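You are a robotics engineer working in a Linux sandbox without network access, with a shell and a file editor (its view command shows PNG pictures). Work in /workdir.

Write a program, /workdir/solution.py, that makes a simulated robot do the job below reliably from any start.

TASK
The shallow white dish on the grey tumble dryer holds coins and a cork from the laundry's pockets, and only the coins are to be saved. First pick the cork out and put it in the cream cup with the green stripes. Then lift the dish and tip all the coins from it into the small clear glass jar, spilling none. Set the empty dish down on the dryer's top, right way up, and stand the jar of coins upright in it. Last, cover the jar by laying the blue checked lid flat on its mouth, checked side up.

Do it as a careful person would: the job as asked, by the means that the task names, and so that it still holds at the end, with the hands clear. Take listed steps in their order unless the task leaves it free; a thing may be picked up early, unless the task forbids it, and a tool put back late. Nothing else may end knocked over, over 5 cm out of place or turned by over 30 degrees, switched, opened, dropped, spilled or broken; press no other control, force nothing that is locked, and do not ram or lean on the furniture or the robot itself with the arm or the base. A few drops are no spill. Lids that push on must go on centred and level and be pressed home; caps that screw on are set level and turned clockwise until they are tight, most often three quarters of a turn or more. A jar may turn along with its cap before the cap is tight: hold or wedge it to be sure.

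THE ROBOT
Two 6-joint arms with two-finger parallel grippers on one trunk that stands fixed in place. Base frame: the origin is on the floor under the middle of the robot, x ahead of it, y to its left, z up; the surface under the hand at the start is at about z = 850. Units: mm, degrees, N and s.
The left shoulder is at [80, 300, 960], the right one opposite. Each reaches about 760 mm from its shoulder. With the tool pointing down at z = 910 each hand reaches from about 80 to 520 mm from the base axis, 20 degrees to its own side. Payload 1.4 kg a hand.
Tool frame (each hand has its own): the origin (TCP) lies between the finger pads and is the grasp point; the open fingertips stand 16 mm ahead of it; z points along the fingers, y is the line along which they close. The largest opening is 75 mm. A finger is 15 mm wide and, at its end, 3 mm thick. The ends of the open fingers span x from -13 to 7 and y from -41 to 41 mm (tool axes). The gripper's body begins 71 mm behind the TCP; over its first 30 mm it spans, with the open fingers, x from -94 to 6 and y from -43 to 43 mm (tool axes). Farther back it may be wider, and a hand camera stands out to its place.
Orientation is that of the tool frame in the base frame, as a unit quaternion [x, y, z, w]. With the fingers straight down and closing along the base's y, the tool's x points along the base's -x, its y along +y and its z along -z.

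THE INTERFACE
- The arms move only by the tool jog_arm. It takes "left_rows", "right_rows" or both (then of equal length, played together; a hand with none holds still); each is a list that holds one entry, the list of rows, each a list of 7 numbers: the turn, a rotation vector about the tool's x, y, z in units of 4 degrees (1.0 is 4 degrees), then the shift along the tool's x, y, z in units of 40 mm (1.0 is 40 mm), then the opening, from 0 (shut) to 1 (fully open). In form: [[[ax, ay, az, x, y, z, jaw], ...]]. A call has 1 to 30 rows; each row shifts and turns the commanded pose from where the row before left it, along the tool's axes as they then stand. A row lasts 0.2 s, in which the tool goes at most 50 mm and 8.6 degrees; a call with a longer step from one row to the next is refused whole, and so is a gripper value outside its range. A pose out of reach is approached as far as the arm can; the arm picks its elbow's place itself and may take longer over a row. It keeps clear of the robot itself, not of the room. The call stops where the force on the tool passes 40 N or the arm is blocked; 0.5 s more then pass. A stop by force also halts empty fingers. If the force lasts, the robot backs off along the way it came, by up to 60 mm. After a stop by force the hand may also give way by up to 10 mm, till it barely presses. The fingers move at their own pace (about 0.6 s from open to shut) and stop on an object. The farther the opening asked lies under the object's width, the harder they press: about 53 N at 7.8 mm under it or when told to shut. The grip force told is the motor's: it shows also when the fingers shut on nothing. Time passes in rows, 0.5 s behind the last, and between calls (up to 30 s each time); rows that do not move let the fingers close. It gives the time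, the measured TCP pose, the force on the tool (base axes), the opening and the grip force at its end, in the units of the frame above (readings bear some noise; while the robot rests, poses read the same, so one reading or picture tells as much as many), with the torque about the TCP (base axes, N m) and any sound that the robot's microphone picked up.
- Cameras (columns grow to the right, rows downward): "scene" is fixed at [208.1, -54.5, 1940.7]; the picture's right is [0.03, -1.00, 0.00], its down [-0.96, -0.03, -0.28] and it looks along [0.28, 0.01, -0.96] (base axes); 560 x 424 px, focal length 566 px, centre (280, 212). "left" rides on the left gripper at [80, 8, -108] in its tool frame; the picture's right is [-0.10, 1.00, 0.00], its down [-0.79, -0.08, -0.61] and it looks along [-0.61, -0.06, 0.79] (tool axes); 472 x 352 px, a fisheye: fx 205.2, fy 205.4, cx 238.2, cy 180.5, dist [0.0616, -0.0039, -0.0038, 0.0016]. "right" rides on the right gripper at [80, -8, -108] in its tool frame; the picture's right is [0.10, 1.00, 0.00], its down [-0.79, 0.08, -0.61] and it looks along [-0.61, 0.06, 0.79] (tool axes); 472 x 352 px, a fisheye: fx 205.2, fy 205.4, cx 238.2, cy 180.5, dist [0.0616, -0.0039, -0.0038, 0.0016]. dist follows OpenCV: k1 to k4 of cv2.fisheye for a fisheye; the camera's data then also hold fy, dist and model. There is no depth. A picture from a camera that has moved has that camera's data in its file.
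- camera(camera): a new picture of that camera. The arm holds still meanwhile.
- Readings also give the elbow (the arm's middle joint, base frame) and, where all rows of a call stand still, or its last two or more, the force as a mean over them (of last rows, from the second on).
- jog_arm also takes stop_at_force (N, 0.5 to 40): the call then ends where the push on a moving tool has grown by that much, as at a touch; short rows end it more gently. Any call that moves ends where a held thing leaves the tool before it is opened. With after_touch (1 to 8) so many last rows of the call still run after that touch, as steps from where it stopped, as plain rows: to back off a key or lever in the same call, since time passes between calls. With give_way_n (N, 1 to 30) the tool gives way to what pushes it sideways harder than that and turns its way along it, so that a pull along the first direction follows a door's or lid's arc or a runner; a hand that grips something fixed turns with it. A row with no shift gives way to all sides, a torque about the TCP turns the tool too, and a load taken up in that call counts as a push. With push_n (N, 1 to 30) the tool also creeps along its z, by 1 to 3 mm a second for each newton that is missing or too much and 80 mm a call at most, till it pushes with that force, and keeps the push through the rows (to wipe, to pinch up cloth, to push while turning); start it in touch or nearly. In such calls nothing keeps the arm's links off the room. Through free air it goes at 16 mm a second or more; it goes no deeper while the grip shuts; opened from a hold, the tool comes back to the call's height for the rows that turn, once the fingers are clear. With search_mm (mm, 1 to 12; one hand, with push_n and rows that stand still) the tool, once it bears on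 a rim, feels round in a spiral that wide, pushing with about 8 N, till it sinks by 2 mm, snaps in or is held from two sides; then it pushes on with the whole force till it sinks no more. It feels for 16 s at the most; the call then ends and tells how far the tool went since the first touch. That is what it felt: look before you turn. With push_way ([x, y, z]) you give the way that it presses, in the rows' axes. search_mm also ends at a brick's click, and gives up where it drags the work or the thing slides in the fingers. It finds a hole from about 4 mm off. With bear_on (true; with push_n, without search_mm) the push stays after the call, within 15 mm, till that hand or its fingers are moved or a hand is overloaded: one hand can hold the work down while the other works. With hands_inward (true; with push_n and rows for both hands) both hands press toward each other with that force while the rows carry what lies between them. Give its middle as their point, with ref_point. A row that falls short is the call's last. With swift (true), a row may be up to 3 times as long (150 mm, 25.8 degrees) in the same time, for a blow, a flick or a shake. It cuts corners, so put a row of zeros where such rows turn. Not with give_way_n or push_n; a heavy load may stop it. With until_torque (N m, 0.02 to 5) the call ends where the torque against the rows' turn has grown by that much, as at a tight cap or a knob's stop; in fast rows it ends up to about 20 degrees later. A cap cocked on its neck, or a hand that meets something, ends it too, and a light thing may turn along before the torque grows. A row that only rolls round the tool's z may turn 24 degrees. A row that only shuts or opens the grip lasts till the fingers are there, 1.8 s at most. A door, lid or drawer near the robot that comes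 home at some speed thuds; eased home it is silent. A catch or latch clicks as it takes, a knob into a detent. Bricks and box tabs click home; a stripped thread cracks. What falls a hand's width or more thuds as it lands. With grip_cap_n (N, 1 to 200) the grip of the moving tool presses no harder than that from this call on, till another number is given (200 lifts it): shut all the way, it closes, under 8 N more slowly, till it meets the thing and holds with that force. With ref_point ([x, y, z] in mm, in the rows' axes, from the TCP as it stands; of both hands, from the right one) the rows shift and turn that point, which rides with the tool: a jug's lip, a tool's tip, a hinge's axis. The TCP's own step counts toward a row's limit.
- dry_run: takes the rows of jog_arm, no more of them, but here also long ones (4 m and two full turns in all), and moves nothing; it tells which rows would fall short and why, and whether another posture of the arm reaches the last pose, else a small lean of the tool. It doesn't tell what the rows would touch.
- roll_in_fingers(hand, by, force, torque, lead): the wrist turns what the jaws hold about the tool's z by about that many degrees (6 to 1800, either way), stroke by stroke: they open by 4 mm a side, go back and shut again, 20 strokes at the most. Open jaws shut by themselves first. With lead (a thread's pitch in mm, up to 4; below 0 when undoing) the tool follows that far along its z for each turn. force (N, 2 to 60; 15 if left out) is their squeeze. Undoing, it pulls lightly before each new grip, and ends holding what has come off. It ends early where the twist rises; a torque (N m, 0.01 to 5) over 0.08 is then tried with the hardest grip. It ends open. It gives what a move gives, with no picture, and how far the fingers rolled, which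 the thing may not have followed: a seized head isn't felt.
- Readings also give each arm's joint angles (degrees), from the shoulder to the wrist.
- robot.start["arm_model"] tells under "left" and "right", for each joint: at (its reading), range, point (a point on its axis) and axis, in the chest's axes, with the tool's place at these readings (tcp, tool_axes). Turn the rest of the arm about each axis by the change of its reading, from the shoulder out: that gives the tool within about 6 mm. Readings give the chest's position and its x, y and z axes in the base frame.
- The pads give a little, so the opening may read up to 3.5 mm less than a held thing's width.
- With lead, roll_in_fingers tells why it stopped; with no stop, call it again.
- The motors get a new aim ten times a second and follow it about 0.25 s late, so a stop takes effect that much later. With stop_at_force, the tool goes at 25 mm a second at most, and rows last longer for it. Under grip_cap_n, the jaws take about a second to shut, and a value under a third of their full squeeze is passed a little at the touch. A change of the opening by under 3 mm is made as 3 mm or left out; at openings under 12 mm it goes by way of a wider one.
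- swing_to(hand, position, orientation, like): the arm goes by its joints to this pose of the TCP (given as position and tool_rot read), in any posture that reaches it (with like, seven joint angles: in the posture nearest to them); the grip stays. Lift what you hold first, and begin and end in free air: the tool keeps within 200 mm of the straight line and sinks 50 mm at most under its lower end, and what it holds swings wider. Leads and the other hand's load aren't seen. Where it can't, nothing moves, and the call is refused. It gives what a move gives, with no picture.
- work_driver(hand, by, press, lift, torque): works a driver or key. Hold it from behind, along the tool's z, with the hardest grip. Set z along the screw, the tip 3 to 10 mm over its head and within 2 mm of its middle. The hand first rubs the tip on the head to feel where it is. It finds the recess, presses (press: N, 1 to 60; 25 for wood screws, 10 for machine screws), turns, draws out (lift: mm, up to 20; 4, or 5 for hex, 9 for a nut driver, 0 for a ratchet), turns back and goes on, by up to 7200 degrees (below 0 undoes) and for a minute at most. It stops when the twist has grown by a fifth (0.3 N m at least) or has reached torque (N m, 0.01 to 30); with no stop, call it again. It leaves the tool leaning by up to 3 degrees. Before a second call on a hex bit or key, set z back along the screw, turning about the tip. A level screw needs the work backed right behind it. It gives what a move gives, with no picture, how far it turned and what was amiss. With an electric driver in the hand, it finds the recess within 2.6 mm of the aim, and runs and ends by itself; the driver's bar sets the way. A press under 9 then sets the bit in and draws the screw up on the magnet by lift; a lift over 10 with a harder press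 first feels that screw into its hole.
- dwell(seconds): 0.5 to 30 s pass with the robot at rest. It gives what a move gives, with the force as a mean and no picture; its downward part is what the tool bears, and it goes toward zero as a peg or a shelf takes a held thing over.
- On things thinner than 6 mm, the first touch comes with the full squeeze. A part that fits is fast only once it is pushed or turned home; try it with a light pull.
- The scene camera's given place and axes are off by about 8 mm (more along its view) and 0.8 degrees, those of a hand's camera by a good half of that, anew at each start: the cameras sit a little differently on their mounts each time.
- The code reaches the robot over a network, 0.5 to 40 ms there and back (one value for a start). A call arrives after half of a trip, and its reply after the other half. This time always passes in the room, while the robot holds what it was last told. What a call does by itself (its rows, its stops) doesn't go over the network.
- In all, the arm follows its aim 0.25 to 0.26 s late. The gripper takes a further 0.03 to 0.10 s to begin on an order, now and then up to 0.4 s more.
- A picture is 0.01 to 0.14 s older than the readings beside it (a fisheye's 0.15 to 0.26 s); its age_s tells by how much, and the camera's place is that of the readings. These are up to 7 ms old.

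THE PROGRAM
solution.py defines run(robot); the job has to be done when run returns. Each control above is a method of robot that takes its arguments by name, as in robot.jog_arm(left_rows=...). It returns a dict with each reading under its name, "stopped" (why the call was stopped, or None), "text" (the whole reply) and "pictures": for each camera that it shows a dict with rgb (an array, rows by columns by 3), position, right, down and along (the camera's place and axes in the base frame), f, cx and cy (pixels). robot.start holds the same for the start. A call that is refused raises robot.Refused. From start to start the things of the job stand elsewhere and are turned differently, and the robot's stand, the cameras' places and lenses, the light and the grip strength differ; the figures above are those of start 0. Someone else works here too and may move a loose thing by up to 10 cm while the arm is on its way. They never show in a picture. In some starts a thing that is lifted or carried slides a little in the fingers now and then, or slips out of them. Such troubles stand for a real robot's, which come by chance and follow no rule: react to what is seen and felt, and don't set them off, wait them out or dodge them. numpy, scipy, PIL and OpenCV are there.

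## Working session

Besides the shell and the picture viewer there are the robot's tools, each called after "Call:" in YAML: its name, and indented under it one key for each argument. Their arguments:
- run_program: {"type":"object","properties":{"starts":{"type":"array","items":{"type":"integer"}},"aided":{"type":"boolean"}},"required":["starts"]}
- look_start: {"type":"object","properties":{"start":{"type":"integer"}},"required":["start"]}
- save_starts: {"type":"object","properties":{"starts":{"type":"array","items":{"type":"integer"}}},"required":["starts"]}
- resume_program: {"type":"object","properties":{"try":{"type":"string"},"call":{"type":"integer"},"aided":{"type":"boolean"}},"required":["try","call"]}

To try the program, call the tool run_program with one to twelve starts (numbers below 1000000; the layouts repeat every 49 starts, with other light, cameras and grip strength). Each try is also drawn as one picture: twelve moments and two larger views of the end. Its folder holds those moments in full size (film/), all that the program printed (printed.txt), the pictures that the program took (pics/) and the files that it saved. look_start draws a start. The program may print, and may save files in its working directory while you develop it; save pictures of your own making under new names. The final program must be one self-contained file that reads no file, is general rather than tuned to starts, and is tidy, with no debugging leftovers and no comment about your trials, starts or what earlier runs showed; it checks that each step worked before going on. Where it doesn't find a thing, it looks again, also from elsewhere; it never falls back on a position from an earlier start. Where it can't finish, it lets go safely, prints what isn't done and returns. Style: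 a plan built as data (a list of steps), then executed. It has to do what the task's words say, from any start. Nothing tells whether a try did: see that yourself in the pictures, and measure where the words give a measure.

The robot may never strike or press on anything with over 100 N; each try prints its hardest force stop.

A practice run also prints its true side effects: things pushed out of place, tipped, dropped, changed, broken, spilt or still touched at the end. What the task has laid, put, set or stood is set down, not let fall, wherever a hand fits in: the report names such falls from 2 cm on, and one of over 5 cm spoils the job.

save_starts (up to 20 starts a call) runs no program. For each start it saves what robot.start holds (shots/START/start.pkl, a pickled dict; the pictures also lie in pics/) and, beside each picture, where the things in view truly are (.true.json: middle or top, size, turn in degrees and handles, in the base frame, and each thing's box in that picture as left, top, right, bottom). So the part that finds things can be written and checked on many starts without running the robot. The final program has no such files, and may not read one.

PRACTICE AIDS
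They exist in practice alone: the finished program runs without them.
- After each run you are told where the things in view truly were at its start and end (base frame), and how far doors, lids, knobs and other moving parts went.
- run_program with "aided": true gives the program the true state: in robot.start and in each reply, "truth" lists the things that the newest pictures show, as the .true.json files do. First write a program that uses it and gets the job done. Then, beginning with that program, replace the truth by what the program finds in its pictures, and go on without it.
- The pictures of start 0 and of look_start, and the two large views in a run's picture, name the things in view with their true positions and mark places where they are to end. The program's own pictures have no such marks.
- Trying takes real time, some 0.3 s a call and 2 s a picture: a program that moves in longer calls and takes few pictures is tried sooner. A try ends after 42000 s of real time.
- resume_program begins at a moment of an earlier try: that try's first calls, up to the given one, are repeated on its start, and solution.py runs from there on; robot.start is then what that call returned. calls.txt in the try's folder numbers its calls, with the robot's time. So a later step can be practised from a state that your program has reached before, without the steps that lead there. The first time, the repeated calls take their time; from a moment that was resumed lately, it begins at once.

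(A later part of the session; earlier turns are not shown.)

Call:
run_program:
  starts: [37]
  aided: true

```text
start 37: the program ran to its end; ended at 473 s after 393 calls; force stops 0; side effects: none; picture: runs/047_start37/film.png
truly, at the start (base frame, mm): cork middle [658.0, -252.0, 878.0], turned -90.0 degrees; rinsed cider cup middle [813.0, -176.0, 879.0], turned 91.0 degrees; trinket dish middle [646.0, -270.0, 862.0], turned -90.0 degrees; yoghurt jar middle [582.0, -94.0, 884.0], turned 159.0 degrees; coin middle [640.0, -284.0, 863.0], turned -170.0 degrees; coin middle [662.0, -286.0, 861.0], turned -51.0 degrees; tumble dryer top top [585.0, -100.0, 850.0], turned -90.0 degrees; spare jam lid middle [728.0, 31.0, 855.0], turned -62.0 degrees; tumble dryer water tank middle [368.0, 88.0, 768.0], slid to 0.0 (shut 0.0, open 200.0); tumble dryer program dial middle [286.0, -95.0, 776.0], turned to 0.0 degrees (shut 0.0, open 315.0); washing machine program dial middle [296.0, 555.0, 776.0], turned to 0.0 degrees (shut 0.0, open 315.0); guest towel middle [570.0, 550.0, 861.0], its own corners [[354.0, 676.0, 853.0], [355.0, 668.0, 859.0], [352.0, 663.0, 864.0], [370.0, 670.0, 870.0]], 26% lying open; washing machine soap drawer middle [387.0, 736.0, 770.0], slid to 0.0 (shut 0.0, open 200.0)
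truly, at the end (base frame, mm): cork middle [813.0, -189.0, 865.0], turned -69.0 degrees; rinsed cider cup middle [813.0, -176.0, 879.0], turned 91.0 degrees; trinket dish middle [418.0, -263.0, 862.0], turned -87.0 degrees; yoghurt jar middle [619.0, -126.0, 884.0], turned -145.0 degrees; coin middle [613.0, -131.0, 855.0], turned 112.0 degrees; coin middle [626.0, -120.0, 857.0], turned -55.0 degrees; coin middle [443.0, -261.0, 859.0], turned 143.0 degrees; tumble dryer top top [585.0, -100.0, 850.0], turned -90.0 degrees; spare jam lid middle [728.0, 31.0, 855.0], turned -62.0 degrees; washing machine program dial middle [296.0, 555.0, 776.0], turned to 0.0 degrees (shut 0.0, open 315.0); guest towel middle [570.0, 550.0, 861.0], its own corners [[354.0, 676.0, 853.0], [355.0, 668.0, 859.0], [352.0, 663.0, 864.0], [370.0, 670.0, 870.0]], 26% lying open; tumble dryer start button middle [294.0, -355.0, 760.0], slid to -0.0 (shut 0.0, open 2.0)
truly, parts that move: tumble dryer water tank slides from 0 (shut) to 200 (open) mm: 0 at the start, 0 to 0 on the way, 0 at the end; tumble dryer program dial turns from 0 (shut) to 315 (open) degrees: 0 at the start, 0 to 0 on the way, 0 at the end; washing machine program dial turns from 0 (shut) to 315 (open) degrees: 0 at the start, 0 to 0 on the way, 0 at the end; washing machine soap drawer slides from 0 (shut) to 200 (open) mm: 0 at the start, 0 to 0 on the way, 0 at the end; washing machine start button slides from 0 (shut) to 2 (open) mm: -0 at the start, -0 to -0 on the way, -0 at the end; washing machine power button slides from 0 (shut) to 2 (open) mm: -0 at the start, -0 to -0 on the way, -0 at the end; tumble dryer power button slides from 0 (shut) to 2 (open) mm: -0 at the start, -0 to -0 on the way, -0 at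 the end; tumble dryer start button slides from 0 (shut) to 2 (open) mm: -0 at the start, -0 to -0 on the way, -0 at the end
A coin has been spilt.
  !! setback #251 succeeds>save_stray_coins>succeeds>tip_coins: ('the jar is not where it was',)
Setback: the jar is not where it was.
  !! setback #266 succeeds>save_stray_coins>succeeds>tip_coins>set_aside>put_down>home_in>settle>move: ('the left arm fell short',)
Setback: the left arm fell short.
  !! setback #281 succeeds>save_stray_coins>succeeds>tip_coins>set_aside>put_down>home_in>settle>move: ('the left arm fell short',)
Setback: the left arm fell short.
  !! setback #298 succeeds>save_stray_coins>succeeds>tip_coins>set_aside>put_down>home_in>settle>move: ('the left arm fell short',)
Setback: the left arm fell short.
  !! setback #315 succeeds>save_stray_coins>succeeds>tip_coins>set_aside>put_down>home_in>settle>move: ('the left arm fell short',)
Setback: the left arm fell short.
  !! setback #338 succeeds>save_stray_coins>succeeds>tip_coins>home_in: ('the jar is not where it was',)
Setback: the jar is not where it was.
  !! setback #363 let_go>clear_hands>set_aside>put_down>move: ('the left arm fell short',)
Setback while letting go: the left arm fell short.
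  !! setback #366 let_go>release>move: ('the left arm fell short',)
Setback while letting go: the left arm fell short.
Not done: tip the coins into the jar; set the empty dish down; leave no coin on the top; stand the jar in the dish; lay the lid on the jar.
```

```bash
cd /workdir && cat runs/047_start37/trace.txt | head -450 | cut -c1-220 | sed -n 150,400p
```

```text
(no output)
```

```bash
cd /workdir && cat dev/p8_job.py dev/p9_steps.py
```

```text
# ---------------------------------------------------------------- looking and moving about

LID_DEPTH = 3.2             # the lid's blue ends short of its edge, so it looks this much further off than it is
CREEP = {**dict.fromkeys(PROFILE, 2.0), 'lid': 0.4}     # how far a held thing tends to move between two looks


def camera_pose(picture):
    axes = np.array([picture['right'], picture['down'], picture['along']]).T
    return pose(Rotation.from_matrix(axes).as_matrix(), picture['position'])


def camera_mount(hand):
    """Where a hand's camera is meant to sit in its tool frame."""
    side = 1 if hand == 'left' else -1
    return camera_pose({'right': (-0.0975 * side, 0.9952, 0), 'down': (-0.7873, -0.077 * side, -0.6117),
                        'along': (-0.6087, -0.0597 * side, 0.7911), 'position': (80, 8 * side, -108.4)})


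class Robot:
    """Both hands and all cameras: looks, finds things, and picks them up and puts them down."""

    def __init__(self, robot):
        self.robot, self.world = robot, World()
        self.hands = [Hand(name, robot, self.world) for name in HANDS]
        self.top = None
        self.wanted = ['cup', 'dish', 'lid', 'jar', 'cork']
        self.missing, self.handled, self.last_place, self.alarms = set(self.wanted), set(), {}, Counter()
        self.world.put('scene', camera_pose(robot.start['pictures']['scene']), spread(0.6, (6, 6, 12)))
        for hand in self.hands:
            self.world.put(hand.name + ' eye', camera_mount(hand.name), spread(0.35, (3, 3.5, 5)), hand.name)

    @property
    def things(self):
        """The poses of all known things that no hand holds."""
        return {name: self.world[name] for name in PROFILE if name in self.world and not self.world.parent[name]}

    def holder(self, name):
        return next((hand for hand in self.hands if hand.load == name), None)

    def lose(self, name):
        if name in self.world:
            self.last_place[name] = self.world.at(name)
        self.world.forget(name)
        self.missing.add(name)

    def view(self, camera):
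        """A fresh picture in which the robot's own parts are marked."""
        view = View(camera if camera == 'scene' else camera + ' eye',
                    self.robot.camera(camera=camera)['pictures'][camera])
        if camera == 'scene':
            view.blank_room()
        into = inverse(self.world[view.frame])
        for hand in self.hands:
            blocks = [apply(into @ hand.tool, block) for block in gripper_blocks(hand.width)]
            if hand.name != camera:
                blocks += [apply(into, block) for block in hand.arm.blocks(hand.read)]
            for block in blocks:
                if hand.name == camera or block[:, 2].min() > 10:
                    view.blank(block)
        return view

    def grow_doubts(self):
        """Allow for all that may have changed since the last look."""
        for hand in self.hands:
            distance, angle = gap(hand.last_seen, hand.read)
            hand.last_seen = hand.read
            if distance + angle > 0.3:
                self.world.loosen(hand.name, spread(min(1.5, 0.3 + distance / 250 + angle / 70),
                                                    min(4.0, 0.8 + distance / 50 + angle / 30)))
                if hand.load:
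                    self.world.loosen(hand.load, sliding(self.world.local[hand.load], CREEP[hand.load]))
        for name, frame in self.things.items():
            touched = any(clearance(apply(hand.tool, hand_points(hand.width // 10 * 10)), {name: frame}, False) < 5
                          for hand in self.hands)
            self.world.loosen(name, standing(3 if touched else 0.4) if lean(frame) < 5 else resting(frame, 3))

    def look(self, *cameras, sought=()):
        """Correct the world by new pictures; returns the views and the things seen in them.

        Where a hand's camera misses its load or a sought thing, the load or the hand may be further off.
        """
        self.grow_doubts()
        world, views = self.world, [self.view(camera) for camera in cameras]
        fit, seen = world.matched(views)
        for hand, view in itertools.product(self.hands, views):
            if view.frame != hand.name + ' eye':
                continue
            if hand.load and fit.borne_out(seen, hand.load, view) < 0.7:
                slid = world.with_slide(view, hand.load, fit.borne_out(seen, hand.load, view))
                if slid:
                    world, (fit, seen) = slid, slid.matched(views)
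            if not all(fit.borne_out(seen, name, view) for name in sought):
                looser = world.copy()
                looser.loosen(hand.name, spread(1.5, 5))
                looser, seen_looser = looser.matched(views)
                if all(looser.borne_out(seen_looser, name, view) for name in sought):
                    fit, seen = looser, seen_looser
        self.world.adopt(fit)
        for hand in self.hands:
            if hand.name in cameras:
                hand.limit_reach()
        return views, seen

    def watch(self, hand, *names, scene=False):
        """Look, and stop if one of these things is gone, unless that has twice proved a false alarm."""
        views, seen = self.look(hand.name, *['scene'] * scene, sought=names)
        for name in names:
            if not self.world.borne_out(seen, name) and not scene:
                seen = seen + self.look('scene')[1]
            if not self.world.borne_out(seen, name) and self.alarms[name] < 2:
                self.alarms[name] += 1
                self.missing.add(name)
                raise Setback(f'the {name} is not where it was')
        return views

    def find(self, view, name):
        """Search a whole picture for a thing; tells whether it was found."""
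        if self.top is None and name == 'jar' and self.things:
            self.top = find_top(self.world, view)
        region = np.array([(250, -600), (950, 600)])
        if self.top is not None:
            region = np.array([self.top[0] - (0, 60), (self.top[0, 0] + TOP_DEPTH, self.top[1, 1] + 60)])
        best = np.inf, None
        for seat in seats(name, name in self.handled):
            guess = self.world.copy()
            guess.forget(name)
            merit = search(guess, view, name, candidates(guess, view, name, seat, region))
            if merit and 1 - merit < best[0] - 0.05:
                best = 1 - merit, guess
            if best[0] < 0.25:
                break
        if best[1]:
            if name in self.world and gap(self.world[name], best[1][name])[0] > 8:
                self.alarms[name] = 0
            self.world.adopt(best[1])
        return bool(best[1])

    def take_stock(self, camera):
        """Check on all things in one picture, and search it for those that are not where they were."""
        (view,), seen = self.look(camera)
        for name in self.wanted:
            if self.holder(name) or self.world.borne_out(seen, name):
                self.missing.discard(name)
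            elif name == 'cork' and self.holder('dish'):
                continue
            elif name in self.missing or (camera == 'scene' and self.world.expected(view, name)[3] > 0.6):
                self.missing.add(name)
                if self.find(view, name):
                    self.missing.discard(name)
        return view

    def viewpoints(self, needed):
        """Cameras to look through in turn; the arms move between them to open up new views."""
        yield 'scene'
        yield from (hand.name for hand in self.hands if not self.parked(hand))
        self.clear_hands()
        yield 'scene'
        places = {**self.last_place, **{name: frame[:3, 3] for name, frame in self.things.items()}}
        places.setdefault('cork', places.get('dish'))
        middle = 0.0 if self.top is None else self.top[:, 1].mean()
        likely = [places[name] for name in needed if name in self.missing and places.get(name) is not None]
        for place in likely + [np.array([x, middle + y, TOP]) for x in (780, 480) for y in (-130, 130)]:
            hand = min(self.hands, key=lambda each: np.linalg.norm(place - each.arm.base))
            out = np.clip(np.linalg.norm((place - hand.arm.base)[:2]) - 120, 340, 540)
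            self.travel(hand, self.aloft(hand, hand.arm.bearing(place), out, 52))
            yield hand.name
            self.park(hand)

    def survey(self, *needed):
        for camera in self.viewpoints(needed):
            self.take_stock(camera)
            lost = [name for name in needed if name in self.missing]
            if not lost:
                return
        raise Setback(f'the {lost[0]} was not found')

    def bulk(self, hand, tool):
        """Points all over a hand and its load at this pose."""
        points = hand_points(round(hand.width, -1))
        if hand.load:
            points = np.vstack([points, apply(self.world.local[hand.load], thing_points(hand.load))])
        return apply(tool, points)

    def room(self, hand, tool):
        """How far a hand and its load would be from the top and all other things."""
        points = self.bulk(hand, tool)
        return min(clearance(points, self.things), points[:, 2].min() - TOP)

    def clear_of_things(self, hand, tool):
        """The lowest pose above this one from which the hand can travel."""
        poses = [lifted(hand, tool, by) for by in range(0, 130, 10)]
        return next((each for each in poses if self.room(hand, each) >= 20), poses[-1])

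    def confirm_free(self, hand, tool, *besides, ease=-1.0):
        """Stop if, by what is known now, a pose is out of reach or another thing is in its way."""
        if hand.ease(tool) < ease or clearance(self.bulk(hand, tool), without(self.things, *besides), False) < 0:
            raise Setback(f'the place chosen for the {hand.name} hand does not do any more')

    def travel(self, hand, goal):
        """Go up, across and down to a pose, no higher than it takes to keep clear."""
        ends = [self.clear_of_things(hand, end) for end in (hand.tool, goal)]
        for height in min(end[2, 3] for end in ends) + np.arange(0, 260, 20):
            first, last = (lifted(hand, end, max(0, height - end[2, 3])) for end in ends)
            across = hand.sweep(first, last, 18 if hand.load else 30)
            if min(self.room(hand, tool) for tool in across) > 16:
                path = between(hand.tool, first, 12, 4) + across + between(last, goal, 12, 4)
                return hand.follow(path, sag=hand.load in ('dish', 'jar'))
        raise Setback(f'there is no free way for the {hand.name} hand')

    @staticmethod
    def aloft(hand, bearing=None, out=330, pitch=65):
        """A pose high over the top, so far out along a bearing; without one, off to the hand's own side."""
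        yaw = 40 * np.sign(hand.arm.base[1]) if bearing is None else bearing
        return hand.as_true(pose(aim(yaw, pitch), hand.arm.base + out * level(yaw) + (TOP + 150) * UP))

    def parked(self, hand):
        return gap(hand.tool, self.aloft(hand))[0] < 30

    def park(self, hand):
        if not self.parked(hand):
            self.travel(hand, self.aloft(hand))

    def clear_hands(self):
        for hand in self.hands:
            if hand.load:
                self.set_aside(hand)
            self.park(hand)

    def home_in(self, hand, goal, *names, within=1.5, scene=False):
        """Look and correct until the hand is at goal(), which follows what is seen."""
        for _ in range(3):
            hand.settle(goal(), within)
            self.watch(hand, *names, scene=scene)
            if hand.error(goal()) < 2 * within:
                return hand.settle(goal(), within, 2)
        if hand.error(goal()) > 3 * within:
            raise Setback(f'the {hand.name} hand does not get to its place')

    def pick_up(self, name, grip):
        hand, world = grip.hand, self.world

        def goal(up=0, back=0):
            return lifted(hand, shifted(grip.tool, world.at(name) - back * grip.tool[:3, 2]), up)

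        self.handled.add(name)
        self.park(next(other for other in self.hands if other is not hand))
        far, near = {'dish': ((30, 35), (0, 28)), 'jar': ((70, 0), (45, 0))}.get(name, ((60, 0), (22, 0)))
        hand.jaw, planned_ease = max(38, OPENING[name]), hand.ease(goal())
        self.travel(hand, goal(*far))
        self.watch(hand, name)
        self.take_stock('scene')
        self.confirm_free(hand, goal(), name, ease=min(planned_ease - 2.5, SPARE + 1.5))
        self.home_in(hand, lambda: goal(*near), name, within=2.0)
        if name == 'dish':
            hand.move(goal(0, 11), 5)
            hand.open(OPENING[name])
        self.home_in(hand, goal, *[name] * (name != 'jar'))
        if name == 'coin':
            hand.move(lifted(hand, hand.tool, -14), 3)
        hand.shut(GRIP_FORCE[name])
        if not hand.grips(name):
            self.missing.add(name)
            raise Setback(f'the fingers missed the {name}')
        for rider in riders(self.things, name):
            self.lose(rider)
        held, lying = inverse(hand.tool) @ world[name], lean(world[name]) > 45
        doubt = spread(5, 3) if lying or name == 'dish' else spread(2, 0.6 if name == 'lid' else 1.5)
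        world.put(name, squared(name, held) if lying or name in ('jar', 'lid') else held, doubt, hand.name)
        hand.load, hand.first_hold = name, world.local[name]
        hand.move(lifted(hand, hand.tool, 35 if name == 'dish' else 25), 5)
        self.look(hand.name)
        return hand

    def put_down(self, hand, goal, *targets, hover=25):
        """Carry the load to goal(), which follows what is seen, let go and draw back."""
        name, world = hand.load, self.world
        self.travel(hand, self.clear_of_things(hand, lifted(hand, goal(), hover + 10)))
        self.watch(hand, *targets, scene=True)
        self.take_stock('scene')
        self.confirm_free(hand, goal(), *targets)
        self.home_in(hand, lambda: lifted(hand, goal(), hover), *targets, within=2.0)
        hand.move(lifted(hand, goal(), 7), 4)
        self.look(hand.name)
        height = np.inf
        while goal()[2, 3] + 2 < hand.tool[2, 3] < height - 1:
            height = hand.tool[2, 3]
            hand.move(lifted(hand, goal(), -1), 3)
        foot = (*world.at(name)[:2], max([TOP, *(world.at(target)[2] + RESTS[name, target] for target in targets)]))
        world.put(name, pose(at=foot), standing(3))
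        hand.load = None
        hand.open(hand.width + (OPEN if name in ('jar', 'lid') else 12))
        for target in targets:
            world.loosen(target, standing(2))
        if name == 'dish':
            hand.move(shifted(hand.tool, -30 * hand.tool[:3, 2]), 5, sag=0)
        hand.move(lifted(hand, hand.tool, 55), 8, sag=0)
        return self.look(hand.name)

    def landed(self, hand, foot):
        """The load's pose in the hand once it stands here.

        If it has sagged so far that the hand would meet the top, landing has to push it part of the way back.
        """
        now = self.world.local[hand.load]
        return max([now, *between(now, hand.first_hold, 1, 1)],
                   key=lambda held: min(8, headroom(upright(held, 0, foot), OPENING[hand.load])))

    def stand(self, hand, foot, *targets):
        """Stand the load upright with its foot at foot(), which follows what is seen."""
        name = hand.load
        yaw = set_down_heading(hand, name, self.landed(hand, foot()), foot(), without(self.things, *targets))[1]
        if yaw is None:
            self.set_aside(hand)
            raise Setback(f'the {name} has to be taken anew')
        beyond = LID_DEPTH * (name == 'lid') * level(yaw)
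        self.put_down(hand, lambda: upright(self.landed(hand, foot()), yaw, foot() + beyond), *targets)

    def set_aside(self, hand, drawback=None):
        """Stand the load on a free spot of the top, near by unless drawback(spot) speaks against it."""
        name, things, best = hand.load, self.things, (np.inf, None)
        astray = [things[other][:3, 3] for other in self.missing if other in things]
        spots = [(cost + np.linalg.norm(spot - self.world.at(name)) / 40
                  + 50 * any(np.linalg.norm(spot - at) < 160 + RADIUS[name] for at in astray), spot)
                 for cost, spot in free_spots(self.top, things, RADIUS[name])]
        for cost, spot in sorted(spots, key=lambda item: item[0]):
            if cost < best[0]:
                effort, yaw = set_down_heading(hand, name, self.landed(hand, spot), spot, things)
                if cost + effort < best[0]:
                    best = cheapest([best, (cost + effort + (drawback(spot) if drawback else 0), (spot, yaw))])
        if best[1] is None:
            raise Setback(f'there is no free spot for the {name}')
        spot, yaw = best[1]
        self.put_down(hand, lambda: upright(self.landed(hand, spot), yaw, spot))

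    def recover(self):
        """After a setback: feel what the hands still hold, and raise them over anything they may have lost."""
        for hand in self.hands:
            if self.parked(hand):
                continue
            load, hand.load = hand.load, None
            hand.play([hand.told] * 5)
            if load and hand.grips(load):
                hand.load = load
            elif load:
                self.lose(load)
            if not hand.load:
                hand.open(hand.width + 12)
                if self.room(hand, hand.tool) < 15 and abs(hand.tool[2, 1]) > 0.5:
                    hand.move(shifted(hand.tool, -28 * hand.tool[:3, 2]), 5, sag=0)
            rise = 10 if hand.load else max(30, TOP + 100 - self.bulk(hand, hand.tool)[:, 2].min())
            hand.move(self.clear_of_things(hand, lifted(hand, hand.tool, rise)), 6, sag=0)

    def release(self):
        """Lower whatever the hands hold until it sinks no more, and leave it there."""
        for hand in self.hands:
            if hand.load:
                height = np.inf
                while TOP + 25 < hand.tool[2, 3] < height - 2:
                    height = hand.tool[2, 3]
                    hand.move(lifted(hand, hand.tool, -10), 3)
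                self.lose(hand.load)
                hand.load = None
                hand.open(hand.width + 12)


# ---------------------------------------------------------------- the steps and their checks

HALT_COST = {**dict.fromkeys(PROFILE, 25), 'dish': 45}


def get_ready(bot):
    """Raise the hands, learn from the fingers how their cameras sit, and find all things."""
    for hand in bot.hands:
        if not bot.parked(hand):
            hand.move(lifted(hand, hand.tool, max(0, TOP + 120 - hand.tool[2, 3])), 25)
            hand.move(bot.aloft(hand, 0, 330), 20)
            bot.world.adopt(bot.world.fitted([(bot.view(hand.name), hand.name)])[0])
            bot.park(hand)
    bot.survey(*bot.wanted)


def all_found(bot):
    return not bot.missing


def take(bot, name, plan, *movable):
    """Pick a thing up by the grip that plan(things) gives; if none is good, first shift a movable thing."""
    if bot.holder(name):
        return bot.holder(name)
    cost, grip = plan(bot.things)
    best = cost, None
    for other in movable:
        if best[0] > HALT_COST[other] + 35:
            detour, halt = plan_halt(bot.hands, bot.top, other, bot.things, plan)
            best = cheapest([best, (detour + HALT_COST[other], halt)])
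    halt = best[1]
    if halt:
        bot.stand(bot.pick_up(halt.name, halt.grip), lambda: halt.spot)
        bot.survey(halt.name, name)
        grip = plan(bot.things)[1]
    if grip is None:
        raise Setback(f'no hand can bring the {name} to its place')
    return bot.pick_up(name, grip)


def move_cork(bot):
    world = bot.world
    if 'cork' not in world and cork_in_cup(bot):
        return
    bot.survey('cork', 'cup')
    hand = take(bot, 'cork', partial(plan_cork, bot.hands), 'cork', 'dish')

    def lowest():
        tool = into_cup(hand, world.local['cork'], bot.things)[1]
        if tool is None:
            bot.set_aside(hand)
            raise Setback('the cork has to be taken anew')
        return lambda: shifted(tool, world.at('cup'))

    bot.travel(hand, bot.clear_of_things(hand, lowest()()))
    bot.watch(hand, 'cup')
    bot.put_down(hand, lowest(), 'cup', hover=30)


def cork_in_cup(bot):
    """The cork shows in the cup or, since the cup's wall may hide it, left the hand there and is nowhere else."""
    def over_cup(place):
        return np.linalg.norm((place - bot.world.at('cup'))[:2]) < RADIUS['cup']

    bot.lose('cork')
    bot.clear_hands()
    view = bot.look('scene')[0][0]
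    if warm_share(bot.world, view, 'cup') < 0.04:
        if not over_cup(bot.world.at('cork') if bot.find(view, 'cork') else bot.last_place['cork']):
            return False
    bot.world.forget('cork')
    bot.wanted = [name for name in bot.wanted if name != 'cork']
    return True


def coins_in(bot, views):
    return [coin for view in views for coin in find_coins(bot.world, view) or []]


def heap(coins):
    """The middle of the coins on the dish's floor."""
    return np.mean(coins, axis=0) * (1, 1, 0) if coins else np.zeros(3)


def tip_coins(bot):
    world = bot.world
    bot.survey('dish', 'jar')
    coins = world['dish'][:3, :3] @ heap(coins_in(bot, [bot.view('scene')]))
    hand = take(bot, 'dish', lambda things: plan_pour(bot.hands, things, coins), 'jar')
    coins = heap(coins_in(bot, bot.look(hand.name, 'scene')[0]))
    pour = best_pour(hand, world.local['dish'], bot.things, coins)[1]
    if pour is None:
        bot.set_aside(hand)
        raise Setback('the dish has to be taken anew')
    lanes = [-RADIUS['coin'], RADIUS['coin']]

    def tipped(tilt, up=0.0, back=0.0):
        aside = np.clip(min(lanes) + max(lanes), -7, 7)
        return pouring(pour, tilt, world.at('jar'), (-back, -aside, up)) @ inverse(world.local['dish'])

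    def look_at_coins(tilt):
        seen = coins_in(bot, bot.watch(hand, *['jar'] * (tilt < 85), scene=True))
        if tilt < 85:
            lanes.extend(coin @ level(pour.lip + 90) for coin in seen if coin @ level(pour.lip) > 5)
        return seen

    bot.travel(hand, tipped(0, 5, 45))
    bot.watch(hand, 'jar', scene=True)
    bot.take_stock('scene')
    for tilt in (20, 45, 70, 95, FULL_TILT - 5):
        bot.confirm_free(hand, tipped(tilt), 'jar')
    try:
        hand.follow([tipped(tilt, 8, 38 - tilt) for tilt in np.linspace(0, 38, 30)])
        look_at_coins(38)
        bot.home_in(hand, lambda: tipped(44), 'jar', within=2.0, scene=True)
        for tilt in TILTS:
            if hand.ease(tipped(tilt)) < 0.5 or headroom(tipped(tilt), 10) < 4:
                break
            hand.move(tipped(tilt), 2)
            hand.settle(tipped(tilt), 2.5, 2)
            if not look_at_coins(tilt) and tilt >= FULL_TILT:
                break
    finally:
        if hand.grips('dish'):
            reached = lean(world['dish'])
            hand.follow([tipped(tilt, min(15, reached - tilt), (reached - tilt) / 3)
                         for tilt in np.linspace(reached, 0, 30)])


def coins_in_jar(bot):
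    """The dish shows empty, and the jar shows coins."""
    views = bot.look(bot.holder('dish').name, 'scene')[0]
    return not coins_in(bot, views) and any(warm_share(bot.world, view, 'jar') > 0.03 for view in views)


def set_dish_down(bot):
    def drawback(spot):
        things = {**bot.things, 'dish': pose(at=spot)}
        return (min(100, transfer(bot.hands, 'jar', things, spot + FLOOR * UP)[0])
                + min(100, transfer(bot.hands, 'lid', without(things, 'jar'), spot + HEIGHT['jar'] * UP)[0]))

    bot.take_stock('scene')
    if bot.holder('dish'):
        bot.set_aside(bot.holder('dish'), drawback)


def dish_stands(bot):
    bot.survey('dish')
    return not bot.holder('dish')


def stack(name, onto, bot):
    def foot():
        return bot.world.at(onto) + RESTS[name, onto] * UP

    bot.survey(name, onto)
    hand = take(bot, name, lambda things: transfer(bot.hands, name, things, foot(), [onto]), name)
    bot.stand(hand, foot, onto)


def no_stray_coin(bot):
    """With the hands out of the way, no coin shows on the top."""
    bot.clear_hands()
    bot.world.forget('coin')
    bot.missing.discard('coin')
    place = stray_coin(bot.world, bot.take_stock('scene'), bot.top)
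    if place is not None:
        bot.world.put('coin', pose(at=place), standing(2))
    return place is None


def save_stray_coins(bot):
    """Lay any coins that have jumped out back into the dish, and tip them into the jar like the others."""
    for _ in range(ATTEMPTS):
        if not bot.holder('coin') and no_stray_coin(bot):
            break
        print('A coin has been spilt.')
        stack('coin', 'dish', bot)
        bot.world.forget('coin')
    if 'coin' in bot.handled:
        carry_out(bot, TIPPING)


def stacked(name, onto, within, bot):
    """With the hands out of the way, one thing shows level and centred on the other."""
    bot.clear_hands()
    bot.survey(name)
    offset = bot.world.at(name) - bot.world.at(onto)
    return np.linalg.norm(offset[:2]) < within and abs(offset[2] - RESTS[name, onto]) < 5


# ---------------------------------------------------------------- the plan

Step = namedtuple('Step', 'words act check')
ATTEMPTS = 6

TIPPING = [
    Step('tip the coins into the jar', tip_coins, coins_in_jar),
    Step('set the empty dish down', set_dish_down, dish_stands),
]
PLAN = [
    Step('find the dish, the cork, the cup, the jar and the lid', get_ready, all_found),
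    Step('put the cork in the cup', move_cork, cork_in_cup),
    *TIPPING,
    Step('leave no coin on the top', save_stray_coins, no_stray_coin),
    Step('stand the jar in the dish', partial(stack, 'jar', 'dish'), partial(stacked, 'jar', 'dish', 12)),
    Step('lay the lid on the jar', partial(stack, 'lid', 'jar'), partial(stacked, 'lid', 'jar', 7)),
]


class Unfinished(Exception):
    """Carries the step that could not be done."""


def succeeds(bot, step, again):
    """Try a step once; tells whether its check holds."""
    try:
        if again:
            bot.recover()
        step.act(bot)
        if step.check(bot):
            return True
        print(f'The check failed: {step.words}.')
    except Setback as setback:
        print(f'Setback: {setback}.')
    return False


def carry_out(bot, steps):
    for step in steps:
        bot.alarms.clear()
        if not any(succeeds(bot, step, attempt > 0) for attempt in range(ATTEMPTS)):
            raise Unfinished(step)


def let_go(bot):
    for act in (bot.recover, bot.clear_hands, bot.release, bot.recover, bot.clear_hands):
        try:
            act()
        except Setback as setback:
            print(f'Setback while letting go: {setback}.')


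def run(robot):
    bot = Robot(robot)
    try:
        carry_out(bot, PLAN)
        print('All steps are done.')
    except Unfinished as unfinished:
        let_go(bot)
        print('Not done: ' + '; '.join(step.words for step in PLAN[PLAN.index(*unfinished.args):]) + '.')
```

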